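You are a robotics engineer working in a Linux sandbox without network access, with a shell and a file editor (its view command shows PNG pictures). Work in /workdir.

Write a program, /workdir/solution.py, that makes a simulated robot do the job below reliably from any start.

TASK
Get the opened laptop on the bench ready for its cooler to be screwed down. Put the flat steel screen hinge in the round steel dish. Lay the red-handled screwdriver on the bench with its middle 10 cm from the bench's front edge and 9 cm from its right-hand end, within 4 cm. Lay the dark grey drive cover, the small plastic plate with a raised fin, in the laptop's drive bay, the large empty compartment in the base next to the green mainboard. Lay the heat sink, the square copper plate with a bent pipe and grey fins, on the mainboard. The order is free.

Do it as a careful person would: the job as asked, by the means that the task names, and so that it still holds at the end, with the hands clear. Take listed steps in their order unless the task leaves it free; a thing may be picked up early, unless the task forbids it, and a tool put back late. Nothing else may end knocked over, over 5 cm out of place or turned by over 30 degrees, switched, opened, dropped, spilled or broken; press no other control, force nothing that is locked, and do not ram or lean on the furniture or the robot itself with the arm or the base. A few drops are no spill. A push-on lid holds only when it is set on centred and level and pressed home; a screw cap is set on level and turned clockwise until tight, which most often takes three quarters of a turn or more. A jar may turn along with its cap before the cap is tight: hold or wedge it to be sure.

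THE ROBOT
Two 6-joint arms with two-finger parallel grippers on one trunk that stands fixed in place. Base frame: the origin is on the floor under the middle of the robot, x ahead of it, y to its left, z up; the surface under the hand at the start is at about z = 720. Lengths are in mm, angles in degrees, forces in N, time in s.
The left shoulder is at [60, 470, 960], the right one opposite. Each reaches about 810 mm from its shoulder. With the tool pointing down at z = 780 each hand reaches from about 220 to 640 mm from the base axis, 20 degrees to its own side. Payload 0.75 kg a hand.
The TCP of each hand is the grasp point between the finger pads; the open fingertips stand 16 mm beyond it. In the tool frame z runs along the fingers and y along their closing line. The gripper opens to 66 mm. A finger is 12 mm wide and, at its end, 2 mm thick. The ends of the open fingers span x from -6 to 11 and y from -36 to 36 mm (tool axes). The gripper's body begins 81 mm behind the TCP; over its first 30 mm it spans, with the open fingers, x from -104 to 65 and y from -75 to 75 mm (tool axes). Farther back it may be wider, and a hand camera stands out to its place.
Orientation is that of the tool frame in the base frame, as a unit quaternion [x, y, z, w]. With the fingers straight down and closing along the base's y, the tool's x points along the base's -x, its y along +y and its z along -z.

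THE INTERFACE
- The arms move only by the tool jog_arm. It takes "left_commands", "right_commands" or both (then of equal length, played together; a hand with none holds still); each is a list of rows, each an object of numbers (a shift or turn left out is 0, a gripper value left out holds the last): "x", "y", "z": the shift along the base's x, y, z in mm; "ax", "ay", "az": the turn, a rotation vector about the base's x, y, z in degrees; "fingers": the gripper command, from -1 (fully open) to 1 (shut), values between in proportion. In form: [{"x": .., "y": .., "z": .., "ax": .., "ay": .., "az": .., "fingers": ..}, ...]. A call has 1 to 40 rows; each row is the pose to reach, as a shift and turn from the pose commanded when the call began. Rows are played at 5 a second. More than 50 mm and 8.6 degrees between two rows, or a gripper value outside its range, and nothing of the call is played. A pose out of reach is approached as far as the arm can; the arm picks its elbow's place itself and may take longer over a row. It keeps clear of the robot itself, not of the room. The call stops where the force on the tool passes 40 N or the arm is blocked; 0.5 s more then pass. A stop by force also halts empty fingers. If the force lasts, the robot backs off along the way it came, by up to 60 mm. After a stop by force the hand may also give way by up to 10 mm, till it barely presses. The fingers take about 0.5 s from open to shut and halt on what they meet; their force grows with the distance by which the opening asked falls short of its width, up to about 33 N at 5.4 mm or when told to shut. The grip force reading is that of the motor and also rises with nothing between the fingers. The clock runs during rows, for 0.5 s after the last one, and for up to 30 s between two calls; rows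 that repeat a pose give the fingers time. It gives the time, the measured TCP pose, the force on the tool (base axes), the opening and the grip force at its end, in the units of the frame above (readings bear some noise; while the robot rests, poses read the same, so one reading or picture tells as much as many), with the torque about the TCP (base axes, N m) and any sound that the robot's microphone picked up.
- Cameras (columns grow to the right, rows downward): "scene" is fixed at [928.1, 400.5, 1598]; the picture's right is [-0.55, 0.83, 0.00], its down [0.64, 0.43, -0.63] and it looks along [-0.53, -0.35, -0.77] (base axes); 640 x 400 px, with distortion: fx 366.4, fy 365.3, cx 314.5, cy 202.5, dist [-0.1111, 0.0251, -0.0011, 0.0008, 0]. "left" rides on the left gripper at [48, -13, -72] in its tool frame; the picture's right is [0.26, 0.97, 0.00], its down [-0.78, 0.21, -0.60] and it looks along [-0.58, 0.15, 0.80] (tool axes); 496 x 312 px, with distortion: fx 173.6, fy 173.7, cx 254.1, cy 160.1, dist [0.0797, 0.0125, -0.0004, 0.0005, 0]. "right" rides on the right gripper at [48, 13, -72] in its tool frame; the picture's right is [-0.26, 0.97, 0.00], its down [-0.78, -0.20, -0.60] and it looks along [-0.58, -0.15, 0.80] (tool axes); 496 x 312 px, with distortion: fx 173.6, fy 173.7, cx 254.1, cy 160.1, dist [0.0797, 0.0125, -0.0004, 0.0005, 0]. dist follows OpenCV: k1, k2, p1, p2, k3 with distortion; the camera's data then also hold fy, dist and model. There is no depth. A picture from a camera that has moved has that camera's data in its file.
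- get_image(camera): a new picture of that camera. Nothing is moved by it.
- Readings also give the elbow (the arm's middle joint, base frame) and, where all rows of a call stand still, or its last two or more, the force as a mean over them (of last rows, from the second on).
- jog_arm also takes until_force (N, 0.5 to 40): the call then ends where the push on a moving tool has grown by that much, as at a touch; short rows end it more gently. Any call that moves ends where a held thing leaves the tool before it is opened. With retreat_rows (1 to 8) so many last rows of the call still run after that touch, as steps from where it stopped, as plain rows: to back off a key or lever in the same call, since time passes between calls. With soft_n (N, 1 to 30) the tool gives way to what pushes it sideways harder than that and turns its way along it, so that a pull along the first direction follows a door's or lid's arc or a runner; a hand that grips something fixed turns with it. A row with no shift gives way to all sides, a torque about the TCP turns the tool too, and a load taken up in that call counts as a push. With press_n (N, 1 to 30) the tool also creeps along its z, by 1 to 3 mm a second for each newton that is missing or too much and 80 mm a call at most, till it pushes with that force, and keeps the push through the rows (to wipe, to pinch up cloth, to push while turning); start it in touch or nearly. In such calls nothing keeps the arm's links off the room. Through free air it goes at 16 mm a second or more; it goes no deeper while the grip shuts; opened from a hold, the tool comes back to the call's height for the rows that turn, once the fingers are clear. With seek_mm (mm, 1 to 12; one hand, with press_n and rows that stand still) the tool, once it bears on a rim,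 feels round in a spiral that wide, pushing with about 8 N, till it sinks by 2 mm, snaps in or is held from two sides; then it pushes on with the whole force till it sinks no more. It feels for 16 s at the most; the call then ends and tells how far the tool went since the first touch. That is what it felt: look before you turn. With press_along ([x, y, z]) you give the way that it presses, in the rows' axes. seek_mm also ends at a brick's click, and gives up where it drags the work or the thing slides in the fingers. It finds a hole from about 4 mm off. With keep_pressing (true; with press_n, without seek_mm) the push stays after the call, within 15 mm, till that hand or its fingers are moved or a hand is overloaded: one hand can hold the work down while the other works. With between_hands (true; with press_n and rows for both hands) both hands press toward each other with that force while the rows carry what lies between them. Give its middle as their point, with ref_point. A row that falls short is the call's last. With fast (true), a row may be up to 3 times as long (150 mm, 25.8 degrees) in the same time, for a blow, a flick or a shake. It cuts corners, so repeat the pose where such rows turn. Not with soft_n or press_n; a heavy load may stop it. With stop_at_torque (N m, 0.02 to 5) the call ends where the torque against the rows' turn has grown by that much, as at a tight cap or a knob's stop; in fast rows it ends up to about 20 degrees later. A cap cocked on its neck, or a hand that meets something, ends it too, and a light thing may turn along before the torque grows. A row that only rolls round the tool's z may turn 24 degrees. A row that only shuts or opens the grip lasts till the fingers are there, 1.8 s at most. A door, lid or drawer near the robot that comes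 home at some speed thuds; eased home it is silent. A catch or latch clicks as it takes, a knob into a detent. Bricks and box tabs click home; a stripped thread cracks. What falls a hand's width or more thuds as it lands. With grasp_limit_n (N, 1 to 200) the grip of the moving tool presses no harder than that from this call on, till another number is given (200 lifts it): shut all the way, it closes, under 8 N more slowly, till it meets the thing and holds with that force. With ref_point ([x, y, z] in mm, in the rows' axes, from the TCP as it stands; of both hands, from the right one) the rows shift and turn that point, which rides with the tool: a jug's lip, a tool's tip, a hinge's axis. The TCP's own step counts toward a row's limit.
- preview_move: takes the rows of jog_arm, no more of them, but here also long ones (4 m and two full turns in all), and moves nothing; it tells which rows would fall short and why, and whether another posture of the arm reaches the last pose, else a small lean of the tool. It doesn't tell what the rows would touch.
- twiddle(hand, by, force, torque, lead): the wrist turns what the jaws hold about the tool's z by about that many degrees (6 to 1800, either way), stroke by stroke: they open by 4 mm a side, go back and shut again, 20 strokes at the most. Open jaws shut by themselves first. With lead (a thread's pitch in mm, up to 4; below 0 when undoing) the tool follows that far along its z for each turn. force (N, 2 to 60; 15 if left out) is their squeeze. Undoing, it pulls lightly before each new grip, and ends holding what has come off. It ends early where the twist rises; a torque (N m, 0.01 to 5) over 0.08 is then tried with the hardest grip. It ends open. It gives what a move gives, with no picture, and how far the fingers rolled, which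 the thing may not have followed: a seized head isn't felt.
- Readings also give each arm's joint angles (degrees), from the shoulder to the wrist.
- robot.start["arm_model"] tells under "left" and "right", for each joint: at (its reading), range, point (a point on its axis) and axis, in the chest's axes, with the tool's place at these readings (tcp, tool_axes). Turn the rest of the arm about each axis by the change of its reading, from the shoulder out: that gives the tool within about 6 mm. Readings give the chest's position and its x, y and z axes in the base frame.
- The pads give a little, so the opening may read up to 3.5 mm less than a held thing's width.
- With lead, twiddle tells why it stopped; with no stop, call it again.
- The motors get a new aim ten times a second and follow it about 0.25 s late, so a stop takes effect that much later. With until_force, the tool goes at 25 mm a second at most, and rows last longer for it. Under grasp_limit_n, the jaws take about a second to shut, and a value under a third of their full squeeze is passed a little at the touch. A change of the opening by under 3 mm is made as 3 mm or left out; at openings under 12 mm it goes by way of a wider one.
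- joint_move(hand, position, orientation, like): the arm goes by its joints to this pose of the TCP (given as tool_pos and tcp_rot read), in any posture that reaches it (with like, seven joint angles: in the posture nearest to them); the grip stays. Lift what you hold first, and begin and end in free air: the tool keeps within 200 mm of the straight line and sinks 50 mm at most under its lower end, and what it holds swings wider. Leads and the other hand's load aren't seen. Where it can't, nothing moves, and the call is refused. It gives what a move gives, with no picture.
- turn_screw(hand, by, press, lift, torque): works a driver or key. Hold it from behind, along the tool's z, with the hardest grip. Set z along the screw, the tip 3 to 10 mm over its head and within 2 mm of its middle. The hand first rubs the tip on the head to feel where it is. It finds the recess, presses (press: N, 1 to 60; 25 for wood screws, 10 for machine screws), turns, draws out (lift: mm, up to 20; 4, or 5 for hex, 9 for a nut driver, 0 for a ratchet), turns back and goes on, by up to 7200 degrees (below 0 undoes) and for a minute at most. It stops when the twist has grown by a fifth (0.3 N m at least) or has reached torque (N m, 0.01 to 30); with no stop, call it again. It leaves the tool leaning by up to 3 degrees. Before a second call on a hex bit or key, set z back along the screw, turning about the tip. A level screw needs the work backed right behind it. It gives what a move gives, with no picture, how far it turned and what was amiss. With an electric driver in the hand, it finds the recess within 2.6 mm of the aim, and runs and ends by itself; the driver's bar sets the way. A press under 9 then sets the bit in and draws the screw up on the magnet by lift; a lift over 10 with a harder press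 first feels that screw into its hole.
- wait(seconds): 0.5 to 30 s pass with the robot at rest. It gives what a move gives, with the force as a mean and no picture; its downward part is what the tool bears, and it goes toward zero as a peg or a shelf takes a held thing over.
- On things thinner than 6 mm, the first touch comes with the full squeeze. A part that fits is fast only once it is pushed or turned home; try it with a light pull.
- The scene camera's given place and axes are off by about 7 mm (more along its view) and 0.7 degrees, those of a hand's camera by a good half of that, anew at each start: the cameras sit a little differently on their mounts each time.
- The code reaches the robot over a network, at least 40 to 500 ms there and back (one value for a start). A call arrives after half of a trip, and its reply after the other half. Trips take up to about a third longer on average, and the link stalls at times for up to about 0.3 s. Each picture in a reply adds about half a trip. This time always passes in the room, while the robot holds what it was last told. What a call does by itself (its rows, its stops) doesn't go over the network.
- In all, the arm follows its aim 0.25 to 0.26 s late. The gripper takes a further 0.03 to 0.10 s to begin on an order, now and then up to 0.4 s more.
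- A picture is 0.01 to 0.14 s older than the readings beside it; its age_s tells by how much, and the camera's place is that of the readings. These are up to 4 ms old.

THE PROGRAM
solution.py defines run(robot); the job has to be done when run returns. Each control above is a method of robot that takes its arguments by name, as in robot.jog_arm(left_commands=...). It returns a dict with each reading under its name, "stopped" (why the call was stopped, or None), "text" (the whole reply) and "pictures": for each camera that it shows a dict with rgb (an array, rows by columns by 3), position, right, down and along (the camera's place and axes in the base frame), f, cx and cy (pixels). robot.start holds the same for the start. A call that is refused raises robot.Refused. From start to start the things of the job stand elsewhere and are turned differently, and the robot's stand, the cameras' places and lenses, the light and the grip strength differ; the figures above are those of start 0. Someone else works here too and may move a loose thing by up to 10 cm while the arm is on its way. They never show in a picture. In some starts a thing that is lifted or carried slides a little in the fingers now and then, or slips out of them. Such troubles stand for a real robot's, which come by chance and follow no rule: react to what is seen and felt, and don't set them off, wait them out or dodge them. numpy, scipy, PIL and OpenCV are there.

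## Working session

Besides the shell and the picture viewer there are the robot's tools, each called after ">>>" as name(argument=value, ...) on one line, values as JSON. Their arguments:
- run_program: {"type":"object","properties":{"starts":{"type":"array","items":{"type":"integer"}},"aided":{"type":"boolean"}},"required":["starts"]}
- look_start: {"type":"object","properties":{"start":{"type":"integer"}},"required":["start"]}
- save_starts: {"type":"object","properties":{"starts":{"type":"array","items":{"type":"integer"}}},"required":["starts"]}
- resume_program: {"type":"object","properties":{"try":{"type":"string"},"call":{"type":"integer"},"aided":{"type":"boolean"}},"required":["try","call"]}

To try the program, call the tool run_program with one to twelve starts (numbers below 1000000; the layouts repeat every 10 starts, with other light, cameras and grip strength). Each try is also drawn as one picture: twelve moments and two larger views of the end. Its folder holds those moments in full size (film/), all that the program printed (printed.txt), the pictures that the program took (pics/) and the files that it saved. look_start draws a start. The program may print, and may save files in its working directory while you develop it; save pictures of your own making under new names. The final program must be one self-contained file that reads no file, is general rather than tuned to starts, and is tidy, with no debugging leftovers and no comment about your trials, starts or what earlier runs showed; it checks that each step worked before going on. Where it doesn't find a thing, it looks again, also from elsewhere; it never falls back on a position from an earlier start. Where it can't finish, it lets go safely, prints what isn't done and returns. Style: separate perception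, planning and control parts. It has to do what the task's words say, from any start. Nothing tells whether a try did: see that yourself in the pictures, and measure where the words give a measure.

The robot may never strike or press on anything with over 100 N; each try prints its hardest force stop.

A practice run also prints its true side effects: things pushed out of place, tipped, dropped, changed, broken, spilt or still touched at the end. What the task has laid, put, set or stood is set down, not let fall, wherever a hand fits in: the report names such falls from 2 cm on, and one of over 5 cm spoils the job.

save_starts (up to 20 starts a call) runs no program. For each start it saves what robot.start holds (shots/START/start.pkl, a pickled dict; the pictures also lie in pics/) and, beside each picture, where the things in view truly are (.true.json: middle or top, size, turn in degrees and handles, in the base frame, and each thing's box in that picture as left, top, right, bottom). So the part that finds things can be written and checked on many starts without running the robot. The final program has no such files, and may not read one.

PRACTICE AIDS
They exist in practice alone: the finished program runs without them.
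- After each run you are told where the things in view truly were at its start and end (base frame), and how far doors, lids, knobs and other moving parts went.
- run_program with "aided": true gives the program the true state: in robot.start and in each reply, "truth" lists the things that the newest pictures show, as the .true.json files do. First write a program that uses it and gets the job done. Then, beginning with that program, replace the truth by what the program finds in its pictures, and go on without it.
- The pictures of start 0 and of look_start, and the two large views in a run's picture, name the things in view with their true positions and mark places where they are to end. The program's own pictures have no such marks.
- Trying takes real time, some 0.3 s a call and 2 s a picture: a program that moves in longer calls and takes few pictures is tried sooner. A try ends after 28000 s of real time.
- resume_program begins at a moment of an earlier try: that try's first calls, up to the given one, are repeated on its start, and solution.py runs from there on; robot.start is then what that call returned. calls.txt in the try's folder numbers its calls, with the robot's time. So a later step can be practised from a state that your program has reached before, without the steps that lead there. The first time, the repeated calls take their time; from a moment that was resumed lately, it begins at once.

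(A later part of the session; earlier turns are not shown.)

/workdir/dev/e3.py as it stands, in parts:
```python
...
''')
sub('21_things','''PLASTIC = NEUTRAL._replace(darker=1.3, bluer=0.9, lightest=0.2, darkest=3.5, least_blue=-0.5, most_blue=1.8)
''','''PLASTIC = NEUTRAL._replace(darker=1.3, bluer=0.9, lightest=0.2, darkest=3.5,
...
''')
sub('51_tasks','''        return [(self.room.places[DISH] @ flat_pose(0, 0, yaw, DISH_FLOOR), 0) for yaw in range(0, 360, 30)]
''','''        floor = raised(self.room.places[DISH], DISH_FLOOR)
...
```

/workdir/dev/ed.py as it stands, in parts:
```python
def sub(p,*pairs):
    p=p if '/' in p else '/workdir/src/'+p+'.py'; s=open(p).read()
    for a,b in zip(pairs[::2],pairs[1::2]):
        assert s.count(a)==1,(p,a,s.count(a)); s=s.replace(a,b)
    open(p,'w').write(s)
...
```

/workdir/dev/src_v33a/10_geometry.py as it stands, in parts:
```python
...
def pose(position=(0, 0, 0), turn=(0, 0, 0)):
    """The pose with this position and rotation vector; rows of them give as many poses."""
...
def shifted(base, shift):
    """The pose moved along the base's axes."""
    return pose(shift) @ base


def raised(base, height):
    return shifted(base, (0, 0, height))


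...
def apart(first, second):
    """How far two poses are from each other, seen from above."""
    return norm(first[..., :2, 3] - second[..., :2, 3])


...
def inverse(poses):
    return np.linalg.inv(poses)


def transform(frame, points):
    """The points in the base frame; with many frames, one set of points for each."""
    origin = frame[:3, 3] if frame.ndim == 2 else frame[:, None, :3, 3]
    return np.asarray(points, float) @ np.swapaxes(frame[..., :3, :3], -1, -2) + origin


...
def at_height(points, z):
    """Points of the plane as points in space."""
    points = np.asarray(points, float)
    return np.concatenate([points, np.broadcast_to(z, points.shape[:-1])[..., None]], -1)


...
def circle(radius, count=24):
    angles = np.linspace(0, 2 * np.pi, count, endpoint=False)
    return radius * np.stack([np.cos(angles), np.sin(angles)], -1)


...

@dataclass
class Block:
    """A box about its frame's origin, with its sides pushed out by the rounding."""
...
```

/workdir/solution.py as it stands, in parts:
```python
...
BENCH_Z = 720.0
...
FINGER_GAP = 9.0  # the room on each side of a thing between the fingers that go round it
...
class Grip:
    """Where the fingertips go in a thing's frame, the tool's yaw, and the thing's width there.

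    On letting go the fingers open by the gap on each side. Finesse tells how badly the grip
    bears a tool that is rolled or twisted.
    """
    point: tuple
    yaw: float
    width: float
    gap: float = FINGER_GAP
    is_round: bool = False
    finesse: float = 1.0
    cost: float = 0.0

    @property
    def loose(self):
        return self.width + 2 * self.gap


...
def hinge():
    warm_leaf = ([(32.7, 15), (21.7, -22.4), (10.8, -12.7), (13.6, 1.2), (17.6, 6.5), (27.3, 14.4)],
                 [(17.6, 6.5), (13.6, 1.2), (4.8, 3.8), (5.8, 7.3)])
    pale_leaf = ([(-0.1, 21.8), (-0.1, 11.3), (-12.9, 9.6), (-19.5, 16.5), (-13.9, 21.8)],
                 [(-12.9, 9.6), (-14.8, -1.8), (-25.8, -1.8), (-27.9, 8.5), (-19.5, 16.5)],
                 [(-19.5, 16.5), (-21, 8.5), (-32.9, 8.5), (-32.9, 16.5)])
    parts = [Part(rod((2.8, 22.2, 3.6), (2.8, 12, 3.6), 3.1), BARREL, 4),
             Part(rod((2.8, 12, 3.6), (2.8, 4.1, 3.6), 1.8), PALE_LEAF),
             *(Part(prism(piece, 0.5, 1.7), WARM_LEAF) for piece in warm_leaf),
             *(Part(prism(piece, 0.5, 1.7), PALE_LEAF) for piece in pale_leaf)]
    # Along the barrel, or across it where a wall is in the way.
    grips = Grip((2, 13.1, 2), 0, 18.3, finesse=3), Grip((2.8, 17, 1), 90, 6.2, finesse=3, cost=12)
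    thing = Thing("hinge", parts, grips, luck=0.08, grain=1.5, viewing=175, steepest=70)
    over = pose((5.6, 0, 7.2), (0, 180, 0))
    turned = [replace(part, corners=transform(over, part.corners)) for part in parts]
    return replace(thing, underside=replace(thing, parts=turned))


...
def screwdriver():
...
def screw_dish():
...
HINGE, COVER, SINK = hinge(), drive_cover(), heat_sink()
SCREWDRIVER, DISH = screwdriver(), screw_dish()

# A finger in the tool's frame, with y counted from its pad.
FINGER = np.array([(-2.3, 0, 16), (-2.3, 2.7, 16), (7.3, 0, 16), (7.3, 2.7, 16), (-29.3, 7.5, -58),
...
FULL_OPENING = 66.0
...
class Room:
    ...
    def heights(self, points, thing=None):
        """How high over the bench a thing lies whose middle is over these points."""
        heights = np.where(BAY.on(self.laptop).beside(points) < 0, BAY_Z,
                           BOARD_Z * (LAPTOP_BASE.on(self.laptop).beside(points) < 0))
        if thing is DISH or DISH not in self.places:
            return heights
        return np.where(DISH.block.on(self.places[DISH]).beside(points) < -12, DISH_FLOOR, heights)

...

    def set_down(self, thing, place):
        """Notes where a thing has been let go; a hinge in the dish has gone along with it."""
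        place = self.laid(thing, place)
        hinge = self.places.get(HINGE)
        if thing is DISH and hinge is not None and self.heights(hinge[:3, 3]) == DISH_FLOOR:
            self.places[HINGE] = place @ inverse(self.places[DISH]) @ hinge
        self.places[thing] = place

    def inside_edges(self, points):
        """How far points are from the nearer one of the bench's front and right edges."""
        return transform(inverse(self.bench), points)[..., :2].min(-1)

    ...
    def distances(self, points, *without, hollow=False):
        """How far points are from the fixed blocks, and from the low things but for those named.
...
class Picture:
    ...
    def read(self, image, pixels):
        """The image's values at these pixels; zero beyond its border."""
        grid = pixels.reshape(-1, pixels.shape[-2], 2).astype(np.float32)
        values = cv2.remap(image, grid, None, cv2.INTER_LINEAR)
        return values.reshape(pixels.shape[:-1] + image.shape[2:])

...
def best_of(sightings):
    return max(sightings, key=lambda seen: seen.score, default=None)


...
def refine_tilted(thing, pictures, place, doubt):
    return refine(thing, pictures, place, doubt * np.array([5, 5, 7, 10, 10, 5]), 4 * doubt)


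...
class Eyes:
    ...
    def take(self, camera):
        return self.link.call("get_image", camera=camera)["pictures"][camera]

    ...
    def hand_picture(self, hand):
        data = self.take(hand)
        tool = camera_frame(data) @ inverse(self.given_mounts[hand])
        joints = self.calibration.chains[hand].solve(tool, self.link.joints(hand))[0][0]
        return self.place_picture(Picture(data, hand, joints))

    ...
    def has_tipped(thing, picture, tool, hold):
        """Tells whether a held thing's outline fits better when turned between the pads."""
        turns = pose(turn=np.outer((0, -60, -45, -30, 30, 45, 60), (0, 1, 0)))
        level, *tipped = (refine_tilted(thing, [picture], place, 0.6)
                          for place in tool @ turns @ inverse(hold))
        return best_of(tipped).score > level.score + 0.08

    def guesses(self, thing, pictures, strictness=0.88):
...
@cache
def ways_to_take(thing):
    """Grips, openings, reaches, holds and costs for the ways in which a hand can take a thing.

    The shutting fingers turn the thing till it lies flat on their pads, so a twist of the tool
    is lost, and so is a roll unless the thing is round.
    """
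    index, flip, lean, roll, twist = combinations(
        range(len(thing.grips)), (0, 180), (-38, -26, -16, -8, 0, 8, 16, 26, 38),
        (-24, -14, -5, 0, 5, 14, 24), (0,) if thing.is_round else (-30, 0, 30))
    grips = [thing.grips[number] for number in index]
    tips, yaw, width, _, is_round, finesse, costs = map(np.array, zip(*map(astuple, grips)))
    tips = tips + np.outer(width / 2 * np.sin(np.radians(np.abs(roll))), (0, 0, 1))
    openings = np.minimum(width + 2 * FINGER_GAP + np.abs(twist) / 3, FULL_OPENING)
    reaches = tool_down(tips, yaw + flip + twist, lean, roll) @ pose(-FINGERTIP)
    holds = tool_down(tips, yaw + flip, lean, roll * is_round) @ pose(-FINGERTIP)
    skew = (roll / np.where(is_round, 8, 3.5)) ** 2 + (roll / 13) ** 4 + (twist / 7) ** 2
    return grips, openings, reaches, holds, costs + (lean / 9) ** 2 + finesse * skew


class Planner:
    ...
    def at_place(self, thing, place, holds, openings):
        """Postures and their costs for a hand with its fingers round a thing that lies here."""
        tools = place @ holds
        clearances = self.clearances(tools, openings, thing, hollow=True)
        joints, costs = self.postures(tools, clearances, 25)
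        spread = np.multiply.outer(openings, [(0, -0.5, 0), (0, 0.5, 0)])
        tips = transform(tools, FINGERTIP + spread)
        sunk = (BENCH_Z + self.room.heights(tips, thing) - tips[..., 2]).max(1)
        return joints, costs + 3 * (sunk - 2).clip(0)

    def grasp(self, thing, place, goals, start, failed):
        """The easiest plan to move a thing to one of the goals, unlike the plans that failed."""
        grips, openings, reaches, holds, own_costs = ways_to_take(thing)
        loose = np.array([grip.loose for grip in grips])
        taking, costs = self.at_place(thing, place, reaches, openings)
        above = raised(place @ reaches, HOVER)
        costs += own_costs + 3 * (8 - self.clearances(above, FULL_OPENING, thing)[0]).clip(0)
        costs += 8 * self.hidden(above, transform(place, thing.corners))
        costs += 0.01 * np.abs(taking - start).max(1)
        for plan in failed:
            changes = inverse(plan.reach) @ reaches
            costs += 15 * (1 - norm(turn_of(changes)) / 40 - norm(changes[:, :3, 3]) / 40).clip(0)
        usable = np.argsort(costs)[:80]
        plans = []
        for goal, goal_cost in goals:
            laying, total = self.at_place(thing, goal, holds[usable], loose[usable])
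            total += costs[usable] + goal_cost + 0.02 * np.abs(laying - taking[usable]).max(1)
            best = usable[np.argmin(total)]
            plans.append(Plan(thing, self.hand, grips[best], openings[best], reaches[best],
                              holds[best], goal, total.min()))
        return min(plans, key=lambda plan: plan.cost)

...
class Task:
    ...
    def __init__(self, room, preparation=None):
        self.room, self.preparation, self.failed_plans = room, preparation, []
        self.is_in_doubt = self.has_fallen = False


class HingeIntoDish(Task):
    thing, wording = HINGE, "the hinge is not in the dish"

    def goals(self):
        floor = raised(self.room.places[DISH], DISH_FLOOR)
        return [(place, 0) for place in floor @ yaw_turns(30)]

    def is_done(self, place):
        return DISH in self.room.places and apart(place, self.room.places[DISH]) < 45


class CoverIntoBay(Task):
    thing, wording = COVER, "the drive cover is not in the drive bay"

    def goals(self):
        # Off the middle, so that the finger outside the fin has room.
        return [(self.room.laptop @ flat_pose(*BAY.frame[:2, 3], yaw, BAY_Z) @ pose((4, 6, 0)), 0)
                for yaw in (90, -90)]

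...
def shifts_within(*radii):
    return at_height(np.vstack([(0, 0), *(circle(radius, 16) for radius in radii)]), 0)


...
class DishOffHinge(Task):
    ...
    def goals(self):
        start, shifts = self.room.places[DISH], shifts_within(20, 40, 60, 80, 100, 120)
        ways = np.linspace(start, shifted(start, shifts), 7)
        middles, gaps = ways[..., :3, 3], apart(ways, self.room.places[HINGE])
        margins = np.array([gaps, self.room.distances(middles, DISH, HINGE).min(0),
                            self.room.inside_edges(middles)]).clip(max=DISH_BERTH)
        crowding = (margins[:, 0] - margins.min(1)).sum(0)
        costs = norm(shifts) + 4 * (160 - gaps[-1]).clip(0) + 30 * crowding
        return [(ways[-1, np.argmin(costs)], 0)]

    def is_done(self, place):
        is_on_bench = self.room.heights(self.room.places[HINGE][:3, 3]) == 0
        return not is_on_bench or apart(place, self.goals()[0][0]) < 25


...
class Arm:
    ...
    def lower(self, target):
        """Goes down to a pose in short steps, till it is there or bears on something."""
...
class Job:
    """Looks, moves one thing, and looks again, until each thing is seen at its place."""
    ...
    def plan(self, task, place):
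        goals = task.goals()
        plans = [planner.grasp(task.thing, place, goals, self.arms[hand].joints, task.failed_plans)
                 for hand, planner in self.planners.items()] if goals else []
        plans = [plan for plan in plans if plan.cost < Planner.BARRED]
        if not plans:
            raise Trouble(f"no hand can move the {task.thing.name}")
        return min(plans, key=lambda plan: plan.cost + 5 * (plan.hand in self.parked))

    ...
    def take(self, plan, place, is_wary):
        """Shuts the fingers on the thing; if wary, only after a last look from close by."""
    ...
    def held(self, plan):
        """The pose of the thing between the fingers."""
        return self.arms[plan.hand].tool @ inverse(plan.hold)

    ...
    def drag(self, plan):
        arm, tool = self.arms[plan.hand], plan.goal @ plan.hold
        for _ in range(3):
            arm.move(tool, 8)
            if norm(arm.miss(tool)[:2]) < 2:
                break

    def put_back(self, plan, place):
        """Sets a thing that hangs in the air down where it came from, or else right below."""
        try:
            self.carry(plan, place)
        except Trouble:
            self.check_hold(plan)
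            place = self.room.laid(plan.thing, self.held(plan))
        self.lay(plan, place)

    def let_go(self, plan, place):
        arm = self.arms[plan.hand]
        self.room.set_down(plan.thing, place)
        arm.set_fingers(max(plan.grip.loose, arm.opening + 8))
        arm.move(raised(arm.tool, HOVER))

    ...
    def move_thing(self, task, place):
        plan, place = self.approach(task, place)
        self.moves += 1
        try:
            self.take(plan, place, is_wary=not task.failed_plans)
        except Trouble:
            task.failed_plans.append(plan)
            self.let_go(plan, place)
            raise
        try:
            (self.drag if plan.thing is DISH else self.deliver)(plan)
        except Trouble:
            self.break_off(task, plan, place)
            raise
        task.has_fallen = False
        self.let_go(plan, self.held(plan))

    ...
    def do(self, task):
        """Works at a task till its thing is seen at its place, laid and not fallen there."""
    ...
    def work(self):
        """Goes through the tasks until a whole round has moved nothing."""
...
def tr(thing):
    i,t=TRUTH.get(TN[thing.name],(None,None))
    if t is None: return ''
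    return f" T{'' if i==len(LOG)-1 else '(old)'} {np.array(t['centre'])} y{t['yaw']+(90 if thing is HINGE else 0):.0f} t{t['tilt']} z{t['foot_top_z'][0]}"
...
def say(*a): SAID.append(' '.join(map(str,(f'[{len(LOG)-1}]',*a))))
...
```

```bash
cd /workdir; grep -n -A400 'DROP' runs/042*254*/dbg.txt | grep "DROP\|plan \|PRINT\|tipped\|fingers 0\|askew hinge 45" | cut -c1-170 | head -120
```

```text
29:[93] DROP wall -2 near 66
31-[95] PRINT hinge: dropped on purpose
33-[109] askew hinge 45 [ 414.4 -103.5  731. ] y178 t29 q0.51 s0.96 look1  T [ 404. -108.  733.] y181 t153 z717.0
35-[111] plan dish right w5 cost 1.6 lean 0 roll 0 goal [ -40.6 -342.6    0. ] y-0 t0
39-[119] fingers 0 5.1
43-[127] plan hinge right w6.2 cost 13.7 lean 0 roll 0 goal [ -39.3 -341.4   14.5] y-150 t0
47-[135] fingers 0 0.0
49-[137] PRINT hinge: the fingers missed the hinge
51-[151] askew hinge 45 [ 419.9 -100.5  729.9] y178 t27 q0.74 s0.98 look1  T [ 409. -105.  732.] y180 t154 z717.0
53-[155] plan hinge right w6.2 cost 15.3 lean -8 roll 0 goal [ -39.  -342.    14.5] y-180 t0
56-[162] fingers 0 0.0
58-[164] PRINT hinge: the fingers missed the hinge
60-[178] askew hinge 45 [ 423.4 -100.2  730.2] y175 t27 q0.73 s0.98 look1  T [ 413. -105.  732.] y177 t154 z717.0
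62-[182] plan hinge right w6.2 cost 25.9 lean 16 roll 0 goal [ -38.1 -342.2   14.5] y-180 t0
65-[189] fingers 0 0.0
67-[191] PRINT hinge: the fingers missed the hinge
69-[205] askew hinge 45 [422.3 -98.6 730.2] y177 t28 q0.74 s0.97 look1  T [ 412. -103.  733.] y179 t154 z717.0
71-[209] plan hinge right w6.2 cost 31.3 lean -8 roll 0 goal [ -39.3 -343.1   14.5] y-180 t0
74-[216] fingers 0 0.0
76-[218] PRINT hinge: the fingers missed the hinge
78-[232] askew hinge 45 [423.8 -96.8 730.8] y179 t30 q0.73 s0.96 look1  T [ 413. -102.  733.] y181 t153 z717.0
80-[236] plan hinge right w6.2 cost 36.8 lean 0 roll 0 goal [ -40.7 -343.6   14.5] y-150 t0
83-[243] fingers 0 0.0
85-[245] PRINT hinge: the fingers missed the hinge
87-[259] askew hinge 45 [421.8 -93.7 731.6] y-174 t33 q0.66 s0.93 look1  T [ 411. -100.  734.] y188 t149 z717.0
89-[263] plan hinge right w6.2 cost 45.8 lean 26 roll 0 goal [ -42.1 -343.9   14.5] y-180 t0
92-[268] fingers 0 0.0
94-[270] PRINT hinge: the fingers missed the hinge
96-[284] askew hinge 45 [423.  -92.6 731. ] y-173 t32 q0.66 s0.94 look1  T [413. -99. 734.] y190 t149 z717.0
98-[288] plan hinge right w6.2 cost 48.4 lean -16 roll 0 goal [ -43.4 -344.8   14.5] y-180 t0
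101-[294] fingers 0 0.0
103-[296] PRINT hinge: the fingers missed the hinge
105-[310] askew hinge 45 [422.2 -92.  732.1] y-171 t33 q0.67 s0.94 look1  T [412. -98. 734.] y191 t150 z717.0
109-[316] plan dish right w5 cost 1.6 lean 0 roll 0 goal [ -74.3 -272.1    0. ] y-0 t0
113-[324] fingers 0 5.1
119-[334] plan dish right w5 cost 1.5 lean 0 roll 0 goal [ -52.2 -331.1    0. ] y-1 t0
123-[344] fingers 0 5.4
127-[350] plan hinge right w6.2 cost 57.1 lean -26 roll 0 goal [ -51.  -326.9   14.5] y180 t0
130-[357] fingers 0 0.0
132-[359] PRINT hinge: the fingers missed the hinge
134-[373] askew hinge 45 [422.5 -91.  731.3] y-170 t32 q0.65 s0.94 look1  T [413. -97. 734.] y192 t150 z717.0
136-[377] plan hinge right w6.2 cost 58.4 lean 8 roll 0 goal [ -49.5 -328.9   14.5] y-180 t0
139-[383] fingers 0 0.0
141-[385] PRINT hinge: the fingers missed the hinge
143-[399] askew hinge 45 [422.7 -91.  731.6] y-170 t32 q0.73 s0.92 look1  T [413. -97. 734.] y192 t150 z717.0
145-[403] plan hinge right w6.2 cost 67.0 lean 26 roll 0 goal [ -50.3 -328.9   14.5] y-180 t0
149-[410] PRINT hinge: the fingers do not get round the hinge
151-[424] askew hinge 45 [422.8 -91.3 730.8] y-170 t31 q0.72 s0.93 look1  T [413. -97. 734.] y192 t150 z717.0
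153-[428] plan hinge right w6.2 cost 66.2 lean -8 roll -5 goal [ -49.5 -329.4   14.5] y-180 t0
156-[436] fingers 0 0.0
158-[438] PRINT hinge: the fingers missed the hinge
160-[452] askew hinge 45 [423.1 -88.9 731.3] y-170 t32 q0.66 s0.94 look1  T [413. -95. 734.] y193 t150 z717.0
162-[456] plan hinge right w18.3 cost 72.7 lean -16 roll -5 goal [ -51.2 -330.9   14.5] y-180 t0
165-[464] fingers 0 24.6
166-[466] tipped? hinge True 0.5s  T [416. -96. 777.] y183 t151 z757.0
168-[469] PRINT hinge: the hinge has tipped between the fingers
170-[483] askew hinge 45 [ 430.1 -146.6  720.4] y139 t6 q0.59 s1.00 look1  T [ 421. -146.  723.] y139 t174 z717.0
172-[485] plan dish right w5 cost 1.6 lean 0 roll 0 goal [  41.6 -368.7    0. ] y0 t0
176-[493] fingers 0 5.4
180-[502] plan hinge right w18.3 cost 1.9 lean 0 roll 0 goal [  53.8 -354.3   14.5] y119 t0
183-[514] fingers 0 0.0
185-[516] PRINT hinge: the fingers missed the hinge
187-[530] askew hinge 45 [ 434.6 -137.9  720.6] y141 t4 q0.70 s1.00 look1  T [ 425. -138.  723.] y141 t174 z717.0
189-[534] plan hinge right w18.3 cost 8.1 lean 8 roll 0 goal [  53.7 -354.1   14.5] y120 t0
192-[541] fingers 0 23.1
193-[543] tipped? hinge True 0.5s  T [ 421. -143.  766.] y139 t175 z760.0
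194:[546] DROP wall 16 near 120
196-[548] PRINT hinge: the hinge has tipped between the fingers
198-[562] askew hinge 45 [ 479.6 -146.9  720.5] y106 t5 q0.69 s1.00 look1  T [ 473. -144.  723.] y106 t174 z717.0
200-[566] plan hinge right w18.3 cost 12.3 lean 16 roll 0 goal [  53.6 -354.5   14.5] y90 t0
203-[573] fingers 0 23.4
204-[575] tipped? hinge True 0.5s  T [ 469. -148.  767.] y103 t176 z761.0
207-[584] PRINT hinge: the hinge has tipped between the fingers
209-[598] askew hinge 45 [ 476.6 -149.2  720.3] y104 t6 q0.68 s1.00 look1  T [ 470. -146.  723.] y103 t174 z717.0
213-[604] plan dish right w5 cost 1.7 lean 0 roll 0 goal [ -60.9 -263.7    0. ] y-1 t0
217-[612] fingers 0 5.4
223-[622] plan dish right w5 cost 1.5 lean 0 roll 0 goal [ -85.2 -294.4    0. ] y-1 t0
227-[631] fingers 0 5.4
231-[638] plan hinge right w18.3 cost 31.8 lean -16 roll 5 goal [ -82.1 -281.    14.5] y90 t0
234-[646] fingers 0 23.1
235-[648] tipped? hinge True 0.6s  T [ 467. -148.  768.] y100 t174 z761.0
238-[660] PRINT hinge: the hinge has tipped between the fingers
240-[674] askew hinge 45 [ 472.7 -150.7  720. ] y100 t5 q0.68 s1.00 look1  T [ 467. -148.  723.] y99 t174 z717.0
242-[678] plan hinge right w18.3 cost 38.6 lean 16 roll -5 goal [ -82.2 -281.3   14.5] y90 t0
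245-[687] fingers 0 23.1
246-[689] tipped? hinge True 0.5s  T [ 466. -146.  771.] y96 t175 z764.0
249-[700] PRINT hinge: the hinge has tipped between the fingers
251-[714] askew hinge 45 [ 467.7 -151.4  720.1] y95 t5 q0.68 s1.00 look1  T [ 462. -148.  723.] y95 t174 z717.0
253-[718] plan hinge right w18.3 cost 42.2 lean -26 roll 0 goal [ -81.8 -283.8   14.5] y60 t0
256-[727] fingers 0 23.1
257-[729] tipped? hinge False 0.5s  T [ 458. -153.  766.] y92 t173 z759.0
265-[748] PRINT All four things are at their places.
266-[748] PRINT calls 749 pics 236 cpu 749
```

```bash
cd /workdir/dev; cat rbuild.py; cat build.py; cat x7.py | head -40; ls ../runs/040_start1019 ../runs/042_start254; head -20 ../runs/040_start1019/dbg.txt | cut -c1-150; sed -n 105,118p ../runs/042_start254/calls.txt | cut -c1-200
```

```text
# rbuild.py run call exp.py : solution that resumes with the logged state and calls experiment(job)
import sys,pickle,base64,zlib,numpy as np
from build import source
run_,call=sys.argv[1],int(sys.argv[2])
L,E=pickle.load(open(f'/workdir/runs/{run_}/log.pkl','rb'))
st={k:v for k,v in L[0].items() if k not in('text','state')}
st['pictures']={c:{**p,'rgb':np.zeros_like(p['rgb'])} for c,p in st['pictures'].items()}
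blob=base64.b64encode(zlib.compress(pickle.dumps((st,L[call]['state'])))).decode()
tail=f'''
import base64,zlib
def _run(robot):
    st,state=pickle.loads(zlib.decompress(base64.b64decode("{blob}")))
    robot.start=st; LOG[0]=dict(st)
    job=Job(robot); restore(job,state); experiment(job)
'''
open('/workdir/solution.py','w').write(source(['dbg.py']+sys.argv[3:])+tail)
import glob,sys
def source(extra=(),upto='99'):
    return ''.join(open(f).read() for f in sorted(glob.glob('/workdir/src/*.py')) if f.split('/')[-1][:2]<=upto)+''.join(open(f).read() for f in extra)
if __name__=='__main__':
    open('/workdir/solution.py','w').write(source(sys.argv[1:]).rstrip()+'\n')

# ---- dev only: other grips of the hinge, tried on the open bench
CANDS={'main':HINGE.grips[0],'barrel':Grip((2.8,17,1),90,6.2,finesse=3),'warm':Grip((19.3,-6.5,0),76,13.5,finesse=3),'long':Grip((-13.5,14,0),90,38.8,finesse=3,gap=7)}
class Staging(Task):
    thing=HINGE
    def goals(self): return [(self.goal,0)]
def work(self):
    self.survey(); task=Staging(self.room); rng=np.random.default_rng(3)
    for n,name in enumerate(['main']+['barrel','warm','long']*3):
        HINGE.grips=(CANDS[name],); ways_to_take.cache_clear(); task.failed_plans=[]
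        task.goal=self.room.laptop@flat_pose((-60,10)[n%2],-245,rng.uniform(-25,25),0)
        say('=====',name)
        try:
            place=self.locate(HINGE,task.is_in_doubt); task.is_in_doubt=False
            self.move_thing(task,place); say('RESULT',name,'ok; goal',fp(task.goal))
        except Trouble as t: say('RESULT',name,t); task.is_in_doubt=False
    self.locate(HINGE); self.park(*HANDS)
Job.work=work
../runs/040_start1019:
calls.txt
dbg.txt
film
film.png
log.pkl
pics
printed.txt
solution.py

../runs/042_start254:
calls.txt
dbg.txt
film
film.png
log.pkl
pics
printed.txt
solution.py
[19] no board left 8
[45] bench 3 [ 277.5 -336.3  720. ] y0 t0 laptop [449.8 170.7 720. ] y0 t0 T [451.0, 170.0, 731.0] [array([-1.1,  2.1, -3. ]), array([-0.3,  3.3,  0.7
[45] guess dish [ 354.8 -134.8  720. ] y0 t0 q0.69 s0.74 next q0.56 s0.85  T [ 356. -136.  741.] y-56 t0 z720.0
[45] guess heat sink [399.  557.1 720. ] y-84 t0 q0.91 s1.00 next q0.64 s0.48  T [402. 551. 725.] y-86 t0 z719.0
[45] guess drive cover [542.7 426.9 720. ] y-6 t0 q0.87 s1.00 next q0.77 s0.91  T [548. 425. 733.] y-7 t0 z720.0
[45] guess screwdriver [ 589.  -137.2  720. ] y167 t0 q0.72 s1.00 next q0.50 s0.99  T [ 591. -138.  729.] y167 t1 z719.0
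[47] find dish [ 355.2 -136.1  720. ] y0 t0 q0.69 s0.92   T [ 356. -136.  741.] y-56 t0 z720.0
[47] guess dish NONE next q0.56 s0.85  T [ 356. -136.  741.] y-56 t0 z720.0
[49] find screwdriver [ 591.  -136.7  720. ] y167 t0 q0.76 s1.00   T [ 591. -138.  729.] y167 t1 z719.0
[51] find dish [ 355.6 -136.5  720. ] y0 t0 q0.78 s0.89   T [ 356. -136.  741.] y-56 t0 z720.0
[51] plan screwdriver right w18 cost 6.7 lean -8 roll -5 goal [ -75.1 -416.     0. ] y-15 t0
[53] find screwdriver NONE next q0.68 s0.43  T [ 507. -179.  728.] y163 t30 z715.0
[55] find screwdriver NONE next q0.93 s0.16  T [ 507. -179.  728.] y163 t30 z715.0
[57] find screwdriver NONE next q0.80 s0.19  T [ 507. -179.  728.] y163 t30 z715.0
[64] askew screwdriver 130 [ 506.2 -181.   716.9] y163 t21 q0.75 s0.55 look0  T [ 507. -179.  728.] y163 t30 z715.0
[71] askew screwdriver 45 [ 508.  -175.8  717. ] y163 t17 q0.76 s0.96 look0  T [ 507. -179.  728.] y163 t30 z715.0
[71] plan screwdriver right w18 cost 7.8 lean 0 roll -14 goal [ -72.1 -423.4    0. ] y-135 t0
[73] find screwdriver [ 507.  -176.2  716.8] y163 t17 q0.65 s1.00   T [ 507. -179.  728.] y163 t30 z715.0
[75] gone? screwdriver False q0.67 s1.00 d1  T [ 507. -179.  728.] y163 t30 z715.0
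[78] lowered open 35.9 miss [-2.4 -1.3  0.7] f [-5.4, -2.8, 5.5]
105 269.1 s jog_arm
106 269.2 s get_image
107 273.2 s jog_arm
108 276.4 s jog_arm
109 276.5 s get_image
110 294.1 s jog_arm
111 294.3 s get_image
112 297.7 s jog_arm
113 297.9 s get_image
114 299.6 s jog_arm
115 299.8 s get_image
116 301.5 s jog_arm
117 302.9 s jog_arm
118 304.3 s jog_arm
```

```bash
cd /workdir/dev; cat ../src/00_head.py; grep -n "^def \|^class \|^[A-Z_, ]* = " ../src/10_geometry.py; grep -n "def levelled" -A8 ../src/10_geometry.py; grep -n "def transform" -A8 ../src/10_geometry.py; grep -n "def shifted" -A8 ../src/10_geometry.py;  grep -n "def tool_down" -A12 ../src/10_geometry.py; cat lint.py
```

```text
"""Get the opened laptop ready for its cooler.

The hinge goes into the dish, the screwdriver to its place near the bench's corner, the drive
cover into the drive bay and the heat sink onto the mainboard.

Both arms are first calibrated on the mainboard. Each thing is then found by its outline, moved,
and looked at again, until all four are seen at their places.

Parts of this file: geometry, shapes of the things, perception, planning, control, the job.
Lengths are in mm and angles in degrees; a pose is a 4 x 4 matrix in the base frame.
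"""
import copy
from contextlib import suppress
from dataclasses import astuple, dataclass, replace
from functools import cache, cached_property
from typing import NamedTuple

import cv2
import numpy as np
from scipy.optimize import least_squares
from scipy.spatial.transform import Rotation

HANDS = ("left", "right")
BENCH_Z = 720.0
HOVER = 50.0  # how high over its grasp or goal the hand stops to look
FINGER_GAP = 9.0  # the room on each side of a thing between the fingers that go round it


5:def pose(position=(0, 0, 0), turn=(0, 0, 0)):
14:def flat_pose(x, y, yaw, z=BENCH_Z):
18:def yaw_turns(step):
23:def shifted(base, shift):
28:def raised(base, height):
32:def levelled(frame, z):
37:def apart(first, second):
42:def is_near(first, second):
46:def tilt_of(frame):
50:def inverse(poses):
54:def transform(frame, points):
60:def turn_of(poses):
64:def yaw_of(poses):
68:def wrap(angle):
72:def norm(vectors):
76:def at_height(points, z):
82:def tool_down(position, yaw=0.0, lean=0.0, roll=0.0):
89:class Chain:
92:    MOVING = [0, 1, 3, 4, 5, 6]
167:def combinations(*choices):
172:def convex_order(points):
177:def rectangle(x, y, size_x, size_y):
181:def circle(radius, count=24):
186:def plane_grid(frame, half_x, half_y, step):
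193:def prism(outline, bottom, top):
197:def rod(start, end, radius, end_radius=None):
206:class Block:
32:def levelled(frame, z):
33-    """The pose laid flat at this height."""
34-    return flat_pose(*frame[:2, 3], yaw_of(frame), z)
35-
36-
37-def apart(first, second):
38-    """How far two poses are from each other, seen from above."""
39-    return norm(first[..., :2, 3] - second[..., :2, 3])
40-
54:def transform(frame, points):
55-    """The points in the base frame; with many frames, one set of points for each."""
56-    origin = frame[:3, 3] if frame.ndim == 2 else frame[:, None, :3, 3]
57-    return np.asarray(points, float) @ np.swapaxes(frame[..., :3, :3], -1, -2) + origin
58-
59-
60-def turn_of(poses):
61-    return Rotation.from_matrix(poses[..., :3, :3]).as_rotvec(degrees=True)
62-
23:def shifted(base, shift):
24-    """The pose moved along the base's axes."""
25-    return pose(shift) @ base
26-
27-
28-def raised(base, height):
29-    return shifted(base, (0, 0, height))
30-
31-
82:def tool_down(position, yaw=0.0, lean=0.0, roll=0.0):
83-    """A tool pose with the fingers down; lean tips them away from the hand's camera."""
84-    about_x, about_y, about_z = (np.multiply.outer(angle, axis)
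85-                                 for angle, axis in zip((roll, 180 - lean, yaw), np.eye(3)))
86-    return pose(position, about_z) @ pose(turn=about_x) @ pose(turn=about_y)
87-
88-
89-class Chain:
90-    """The kinematics of one arm, for many postures at once."""
91-
92-    MOVING = [0, 1, 3, 4, 5, 6]
93-
94-    def __init__(self, model, chest):
import ast,re,collections,sys
s=open('/workdir/solution.py').read(); t=ast.parse(s)
used=collections.Counter()
for n in ast.walk(t):
    if isinstance(n,ast.Name) and isinstance(n.ctx,ast.Load): used[n.id]+=1
    if isinstance(n,ast.Attribute) and isinstance(n.ctx,ast.Load): used[n.attr]+=1
    if isinstance(n,ast.keyword) and n.arg: used[n.arg]+=0
defs=set()
for n in ast.walk(t):
    if isinstance(n,(ast.FunctionDef,ast.ClassDef)): defs.add(n.name)
    if isinstance(n,ast.Name) and isinstance(n.ctx,ast.Store): defs.add(n.id)
    if isinstance(n,ast.Attribute) and isinstance(n.ctx,ast.Store): defs.add(n.attr)
    if isinstance(n,ast.alias): defs.add(n.asname or n.name)
print('unused',sorted(d for d in defs if not used[d]))
for f in ast.walk(t):
    if isinstance(f,ast.FunctionDef):
        L={n.id for n in ast.walk(f) if isinstance(n,ast.Name) and isinstance(n.ctx,ast.Load)}
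        S={n.id for n in ast.walk(f) if isinstance(n,ast.Name) and isinstance(n.ctx,ast.Store)}|{a.arg for a in f.args.args}
        u=S-L-{'_','self'}
        if u: print(f.name,u)
        if f.end_lineno-f.lineno>32: print('long',f.name,f.end_lineno-f.lineno)
ls=s.split('\n')
for i,l in enumerate(ls):
    if len(l)>100 or l!=l.rstrip(): print('line',i+1)
    if re.match(r'(def|class|@) ?',l) and re.match(r'(def |class |@)',l) and not ls[i-1].startswith('@') and not (ls[i-1]=='' and (ls[i-2]=='' or ls[i-2].startswith('# ='))): print('blank',i+1,l)
    if l=='' and ls[i-1]=='' and ls[i-2]=='': print('3 blanks',i+1)
print(len(ls),'lines'); print([ (i+1,l.strip()) for i,l in enumerate(ls) if re.search(r'open\(|pickle|truth|trial|start \d|TODO|print\(',l)])
```

```bash
cd /workdir/dev; python3 - <<'E'
from ed import *
sub('35_eyes','''        turns = pose(turn=np.outer((0, -60, -45, -30, 30, 45, 60), (0, 1, 0)))
        level, *tipped = (refine_tilted(thing, [picture], place, 0.6)
                          for place in tool @ turns @ inverse(hold))
        return best_of(tipped).score > level.score + 0.08
''','''        turns = pose(turn=np.outer((0, -60, -45, -30, 30, 45, 60), (0, 1, 0)))
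        level, *tipped = ([refine_tilted(look, [picture], place, 0.6).score for look in thing.looks]
                          for place in tool @ turns @ inverse(hold))
        return np.max(tipped) > max(level) + 0.08
''')
sub('21_things','''@dataclass
class Grip:''','''@dataclass(frozen=True)
class Grip:''',
'''    bears a tool that is rolled or twisted.
''','''    bears a tool that is rolled or twisted. With no width, shut fingers only press on the thing.
''',
'''    # Along the barrel, or across it where a wall is in the way.
    grips = Grip((2, 13.1, 2), 0, 18.3, finesse=3), Grip((2.8, 17, 1), 90, 6.2, finesse=3, cost=12)
''','''    grips = (Grip((2, 13.1, 2), 0, 18.3, finesse=3),)
''',
'''SCREWDRIVER, DISH = screwdriver(), screw_dish()
''','''SCREWDRIVER, DISH = screwdriver(), screw_dish()
ON_BARREL = Grip((2.8, 16, 1.5), 0, 0, gap=0, is_round=True, finesse=0.3, cost=15)
''')
sub('50_plan','def ways_to_take(thing):','def ways_to_take(thing, choice):',
'range(len(thing.grips))','range(len(choice))','grips = [thing.grips[number] for number in index]','grips = [choice[number] for number in index]',
'''    openings = np.minimum(width + 2 * FINGER_GAP + np.abs(twist) / 3, FULL_OPENING)
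''','''    openings = np.minimum(width + 2 * FINGER_GAP + np.abs(twist) / 3, FULL_OPENING) * (width > 0)
''',
'''        sunk = (BENCH_Z + self.room.heights(tips, thing) - tips[..., 2]).max(1)
        return joints, costs + 3 * (sunk - 2).clip(0)
''','''        floors = self.room.heights(tips, thing)
        sunk = (BENCH_Z + floors - tips[..., 2]).max(1)
        is_astride_wall = np.count_nonzero(floors, 1) == 1
        return joints, costs + 3 * (sunk - 2).clip(0) + 50 * is_astride_wall
''',
'def grasp(self, thing, place, goals, start, failed):','def grasp(self, thing, place, choice, goals, start, failed):',
'= ways_to_take(thing)','= ways_to_take(thing, choice)')
sub('22_room','''    def set_down(self''','''    def barrel(self):
        """Where the hinge's heavy part lies."""
        return transform(self.places[HINGE], ON_BARREL.point)

    def set_down(self''')
sub('51_tasks','''        self.is_in_doubt = self.has_fallen = False
''','''        self.is_in_doubt = self.has_fallen = False

    def moves(self):
        """Pairs of grips and the goals that they serve."""
        return [(self.thing.grips, self.goals())]
''',
'''class HingeIntoDish(Task):
    thing, wording = HINGE, "the hinge is not in the dish"

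''','''class HingeIntoDish(Task):
    """On the bench, the hinge may first be slid to where the fingers have more room."""

    thing, wording = HINGE, "the hinge is not in the dish"

    def moves(self):
        barrel = self.room.barrel()
        if self.room.heights(barrel) > 0:
            return super().moves()
        ends = at_height(barrel[:2] + circle(30, 16), BENCH_Z + ON_BARREL.point[2])
        margins = np.minimum(self.room.distances(ends, HINGE).min(0), self.room.inside_edges(ends))
        goal = shifted(self.room.places[HINGE], ends[np.argmax(margins)] - barrel)
        return [*super().moves(), ((ON_BARREL,), [(goal, 0)])]

''',
'''        start, shifts = self.room.places[DISH], shifts_within(20, 40, 60, 80, 100, 120)
        ways = np.linspace(start, shifted(start, shifts), 7)
''','''        start, shifts = self.room.places[DISH], shifts_within(*range(20, 201, 20))
        ways = np.linspace(start, shifted(start, shifts), 9)
''',
'''        is_on_bench = self.room.heights(self.room.places[HINGE][:3, 3]) == 0
        return not is_on_bench or apart(place, self.goals()[0][0]) < 25
''','''        return self.room.heights(self.room.barrel()) > 0 or apart(place, self.goals()[0][0]) < 25
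''')
sub('70_job','''        goals = task.goals()
        plans = [planner.grasp(task.thing, place, goals, self.arms[hand].joints, task.failed_plans)
                 for hand, planner in self.planners.items()] if goals else []
''','''        plans = [self.planners[hand].grasp(task.thing, place, *move, arm.joints, task.failed_plans)
                 for move in task.moves() if all(move) for hand, arm in self.arms.items()]
''',
'''    def put_back(self''','''    def slide(self, plan, place):
        """Presses the shut fingers on the thing and draws it along."""
        arm, tool = self.arms[plan.hand], place @ plan.reach
        arm.move(raised(tool, 20), opening=0)
        arm.lower(tool)
        self.drag(plan)

    def put_back(self''',
'''        self.moves += 1
        try:
            self.take(plan, place, is_wary=not task.failed_plans)
''','''        self.moves += 1
        if plan.grip is ON_BARREL:
            task.failed_plans.append(plan)
            with suppress(Trouble):
                self.slide(plan, place)
            self.let_go(plan, self.held(plan))
            return
        try:
            self.take(plan, place, is_wary=not (task.failed_plans or task.has_fallen))
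''')
E
cat > x9.py <<'E'


def experiment(job):
    global VERBOSE
    job.tasks=job.tasks[:3]; t=job.tasks[2]; t.has_fallen=True; t.is_in_doubt=True
    say('result',job.do(t)); job.work()
_slide=Job.slide
def slide(self,plan,place):
    global VERBOSE
    VERBOSE=True
    try: _slide(self,plan,place); self.eyes.hand_picture(plan.hand); say('slid',tr(HINGE))
    finally: VERBOSE=False
Job.slide=slide
E
python3 rbuild.py 042_start254 95 x9.py; python3 -c "import ast;ast.parse(open('/workdir/solution.py').read())"; grep -n "def circle" -A4 ../src/10_geometry.py;  grep -n "def at_height" -A5 ../src/10_geometry.py; sed -n 92,98p ../runs/042_start254/calls.txt
```

```text
181:def circle(radius, count=24):
182-    angles = np.linspace(0, 2 * np.pi, count, endpoint=False)
183-    return radius * np.stack([np.cos(angles), np.sin(angles)], -1)
184-
185-
76:def at_height(points, z):
77-    """Points of the plane as points in space."""
78-    points = np.asarray(points, float)
79-    return np.concatenate([points, np.broadcast_to(z, points.shape[:-1])[..., None]], -1)
80-
81-
92 217.2 s jog_arm
93 218.6 s jog_arm
94 220.2 s jog_arm
95 221.8 s jog_arm
96 223.7 s jog_arm
97 223.9 s get_image
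98 228.1 s jog_arm
```

>>> resume_program(try="042_start254", call=95, aided=true)

```text
start 254: the program ran to its end; ended at 576 s after 178 calls; force stops 0; side effects: none; picture: runs/043_start254/film.png
truly, at the start (base frame, mm): steel screen hinge middle [365.0, -55.0, 739.0], turned -90.0 degrees; screw dish middle [381.0, -199.0, 741.0], turned -94.0 degrees; red screwdriver middle [577.0, -259.0, 729.0], turned 95.0 degrees; repair bench top [638.0, 383.0, 720.0], turned -90.0 degrees; grey drive cover middle [559.0, 309.0, 733.0], turned -88.0 degrees; laptop drive bay top [433.0, 168.0, 723.0], turned -90.0 degrees; copper heat sink middle [383.0, 446.0, 725.0], turned 2.0 degrees; green mainboard middle [424.0, 18.0, 734.0], turned -90.0 degrees; opened laptop middle [451.0, 70.0, 731.0], turned -90.0 degrees; laptop screen lid middle [641.0, 69.0, 835.0], turned to 124.0 degrees (shut 0.0, open 124.0); silver fan rotor middle [532.0, 13.0, 743.0], turned to 0.0 degrees (shut 0.0, open 360.0); silver blower fan middle [538.0, 13.0, 742.0], turned -76.0 degrees
truly, at the end (base frame, mm): steel screen hinge middle [383.0, -213.0, 737.0], turned 50.0 degrees; screw dish middle [383.0, -208.0, 741.0], turned -94.0 degrees; red screwdriver middle [374.0, -351.0, 728.0], turned 149.0 degrees; repair bench top [638.0, 383.0, 720.0], turned -90.0 degrees; grey drive cover middle [559.0, 309.0, 733.0], turned -88.0 degrees; laptop drive bay top [433.0, 168.0, 723.0], turned -90.0 degrees; copper heat sink middle [383.0, 446.0, 725.0], turned 2.0 degrees; green mainboard middle [424.0, 18.0, 734.0], turned -90.0 degrees
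truly, parts that move: laptop screen lid turns from 0 (shut) to 124 (open) degrees: 124 at the start, 124 to 124.1 on the way, 124.1 at the end; silver fan rotor turns from 0 (shut) to 360 (open) degrees: 0 at the start, 0 to 0 on the way, 0 at the end; mainboard start button slides from 0 (shut) to 1 (open) mm: -0 at the start, -0 to -0 on the way, -0 at the end
hinge: the fingers missed the hinge
calls 179 pics 51 cpu 94
```

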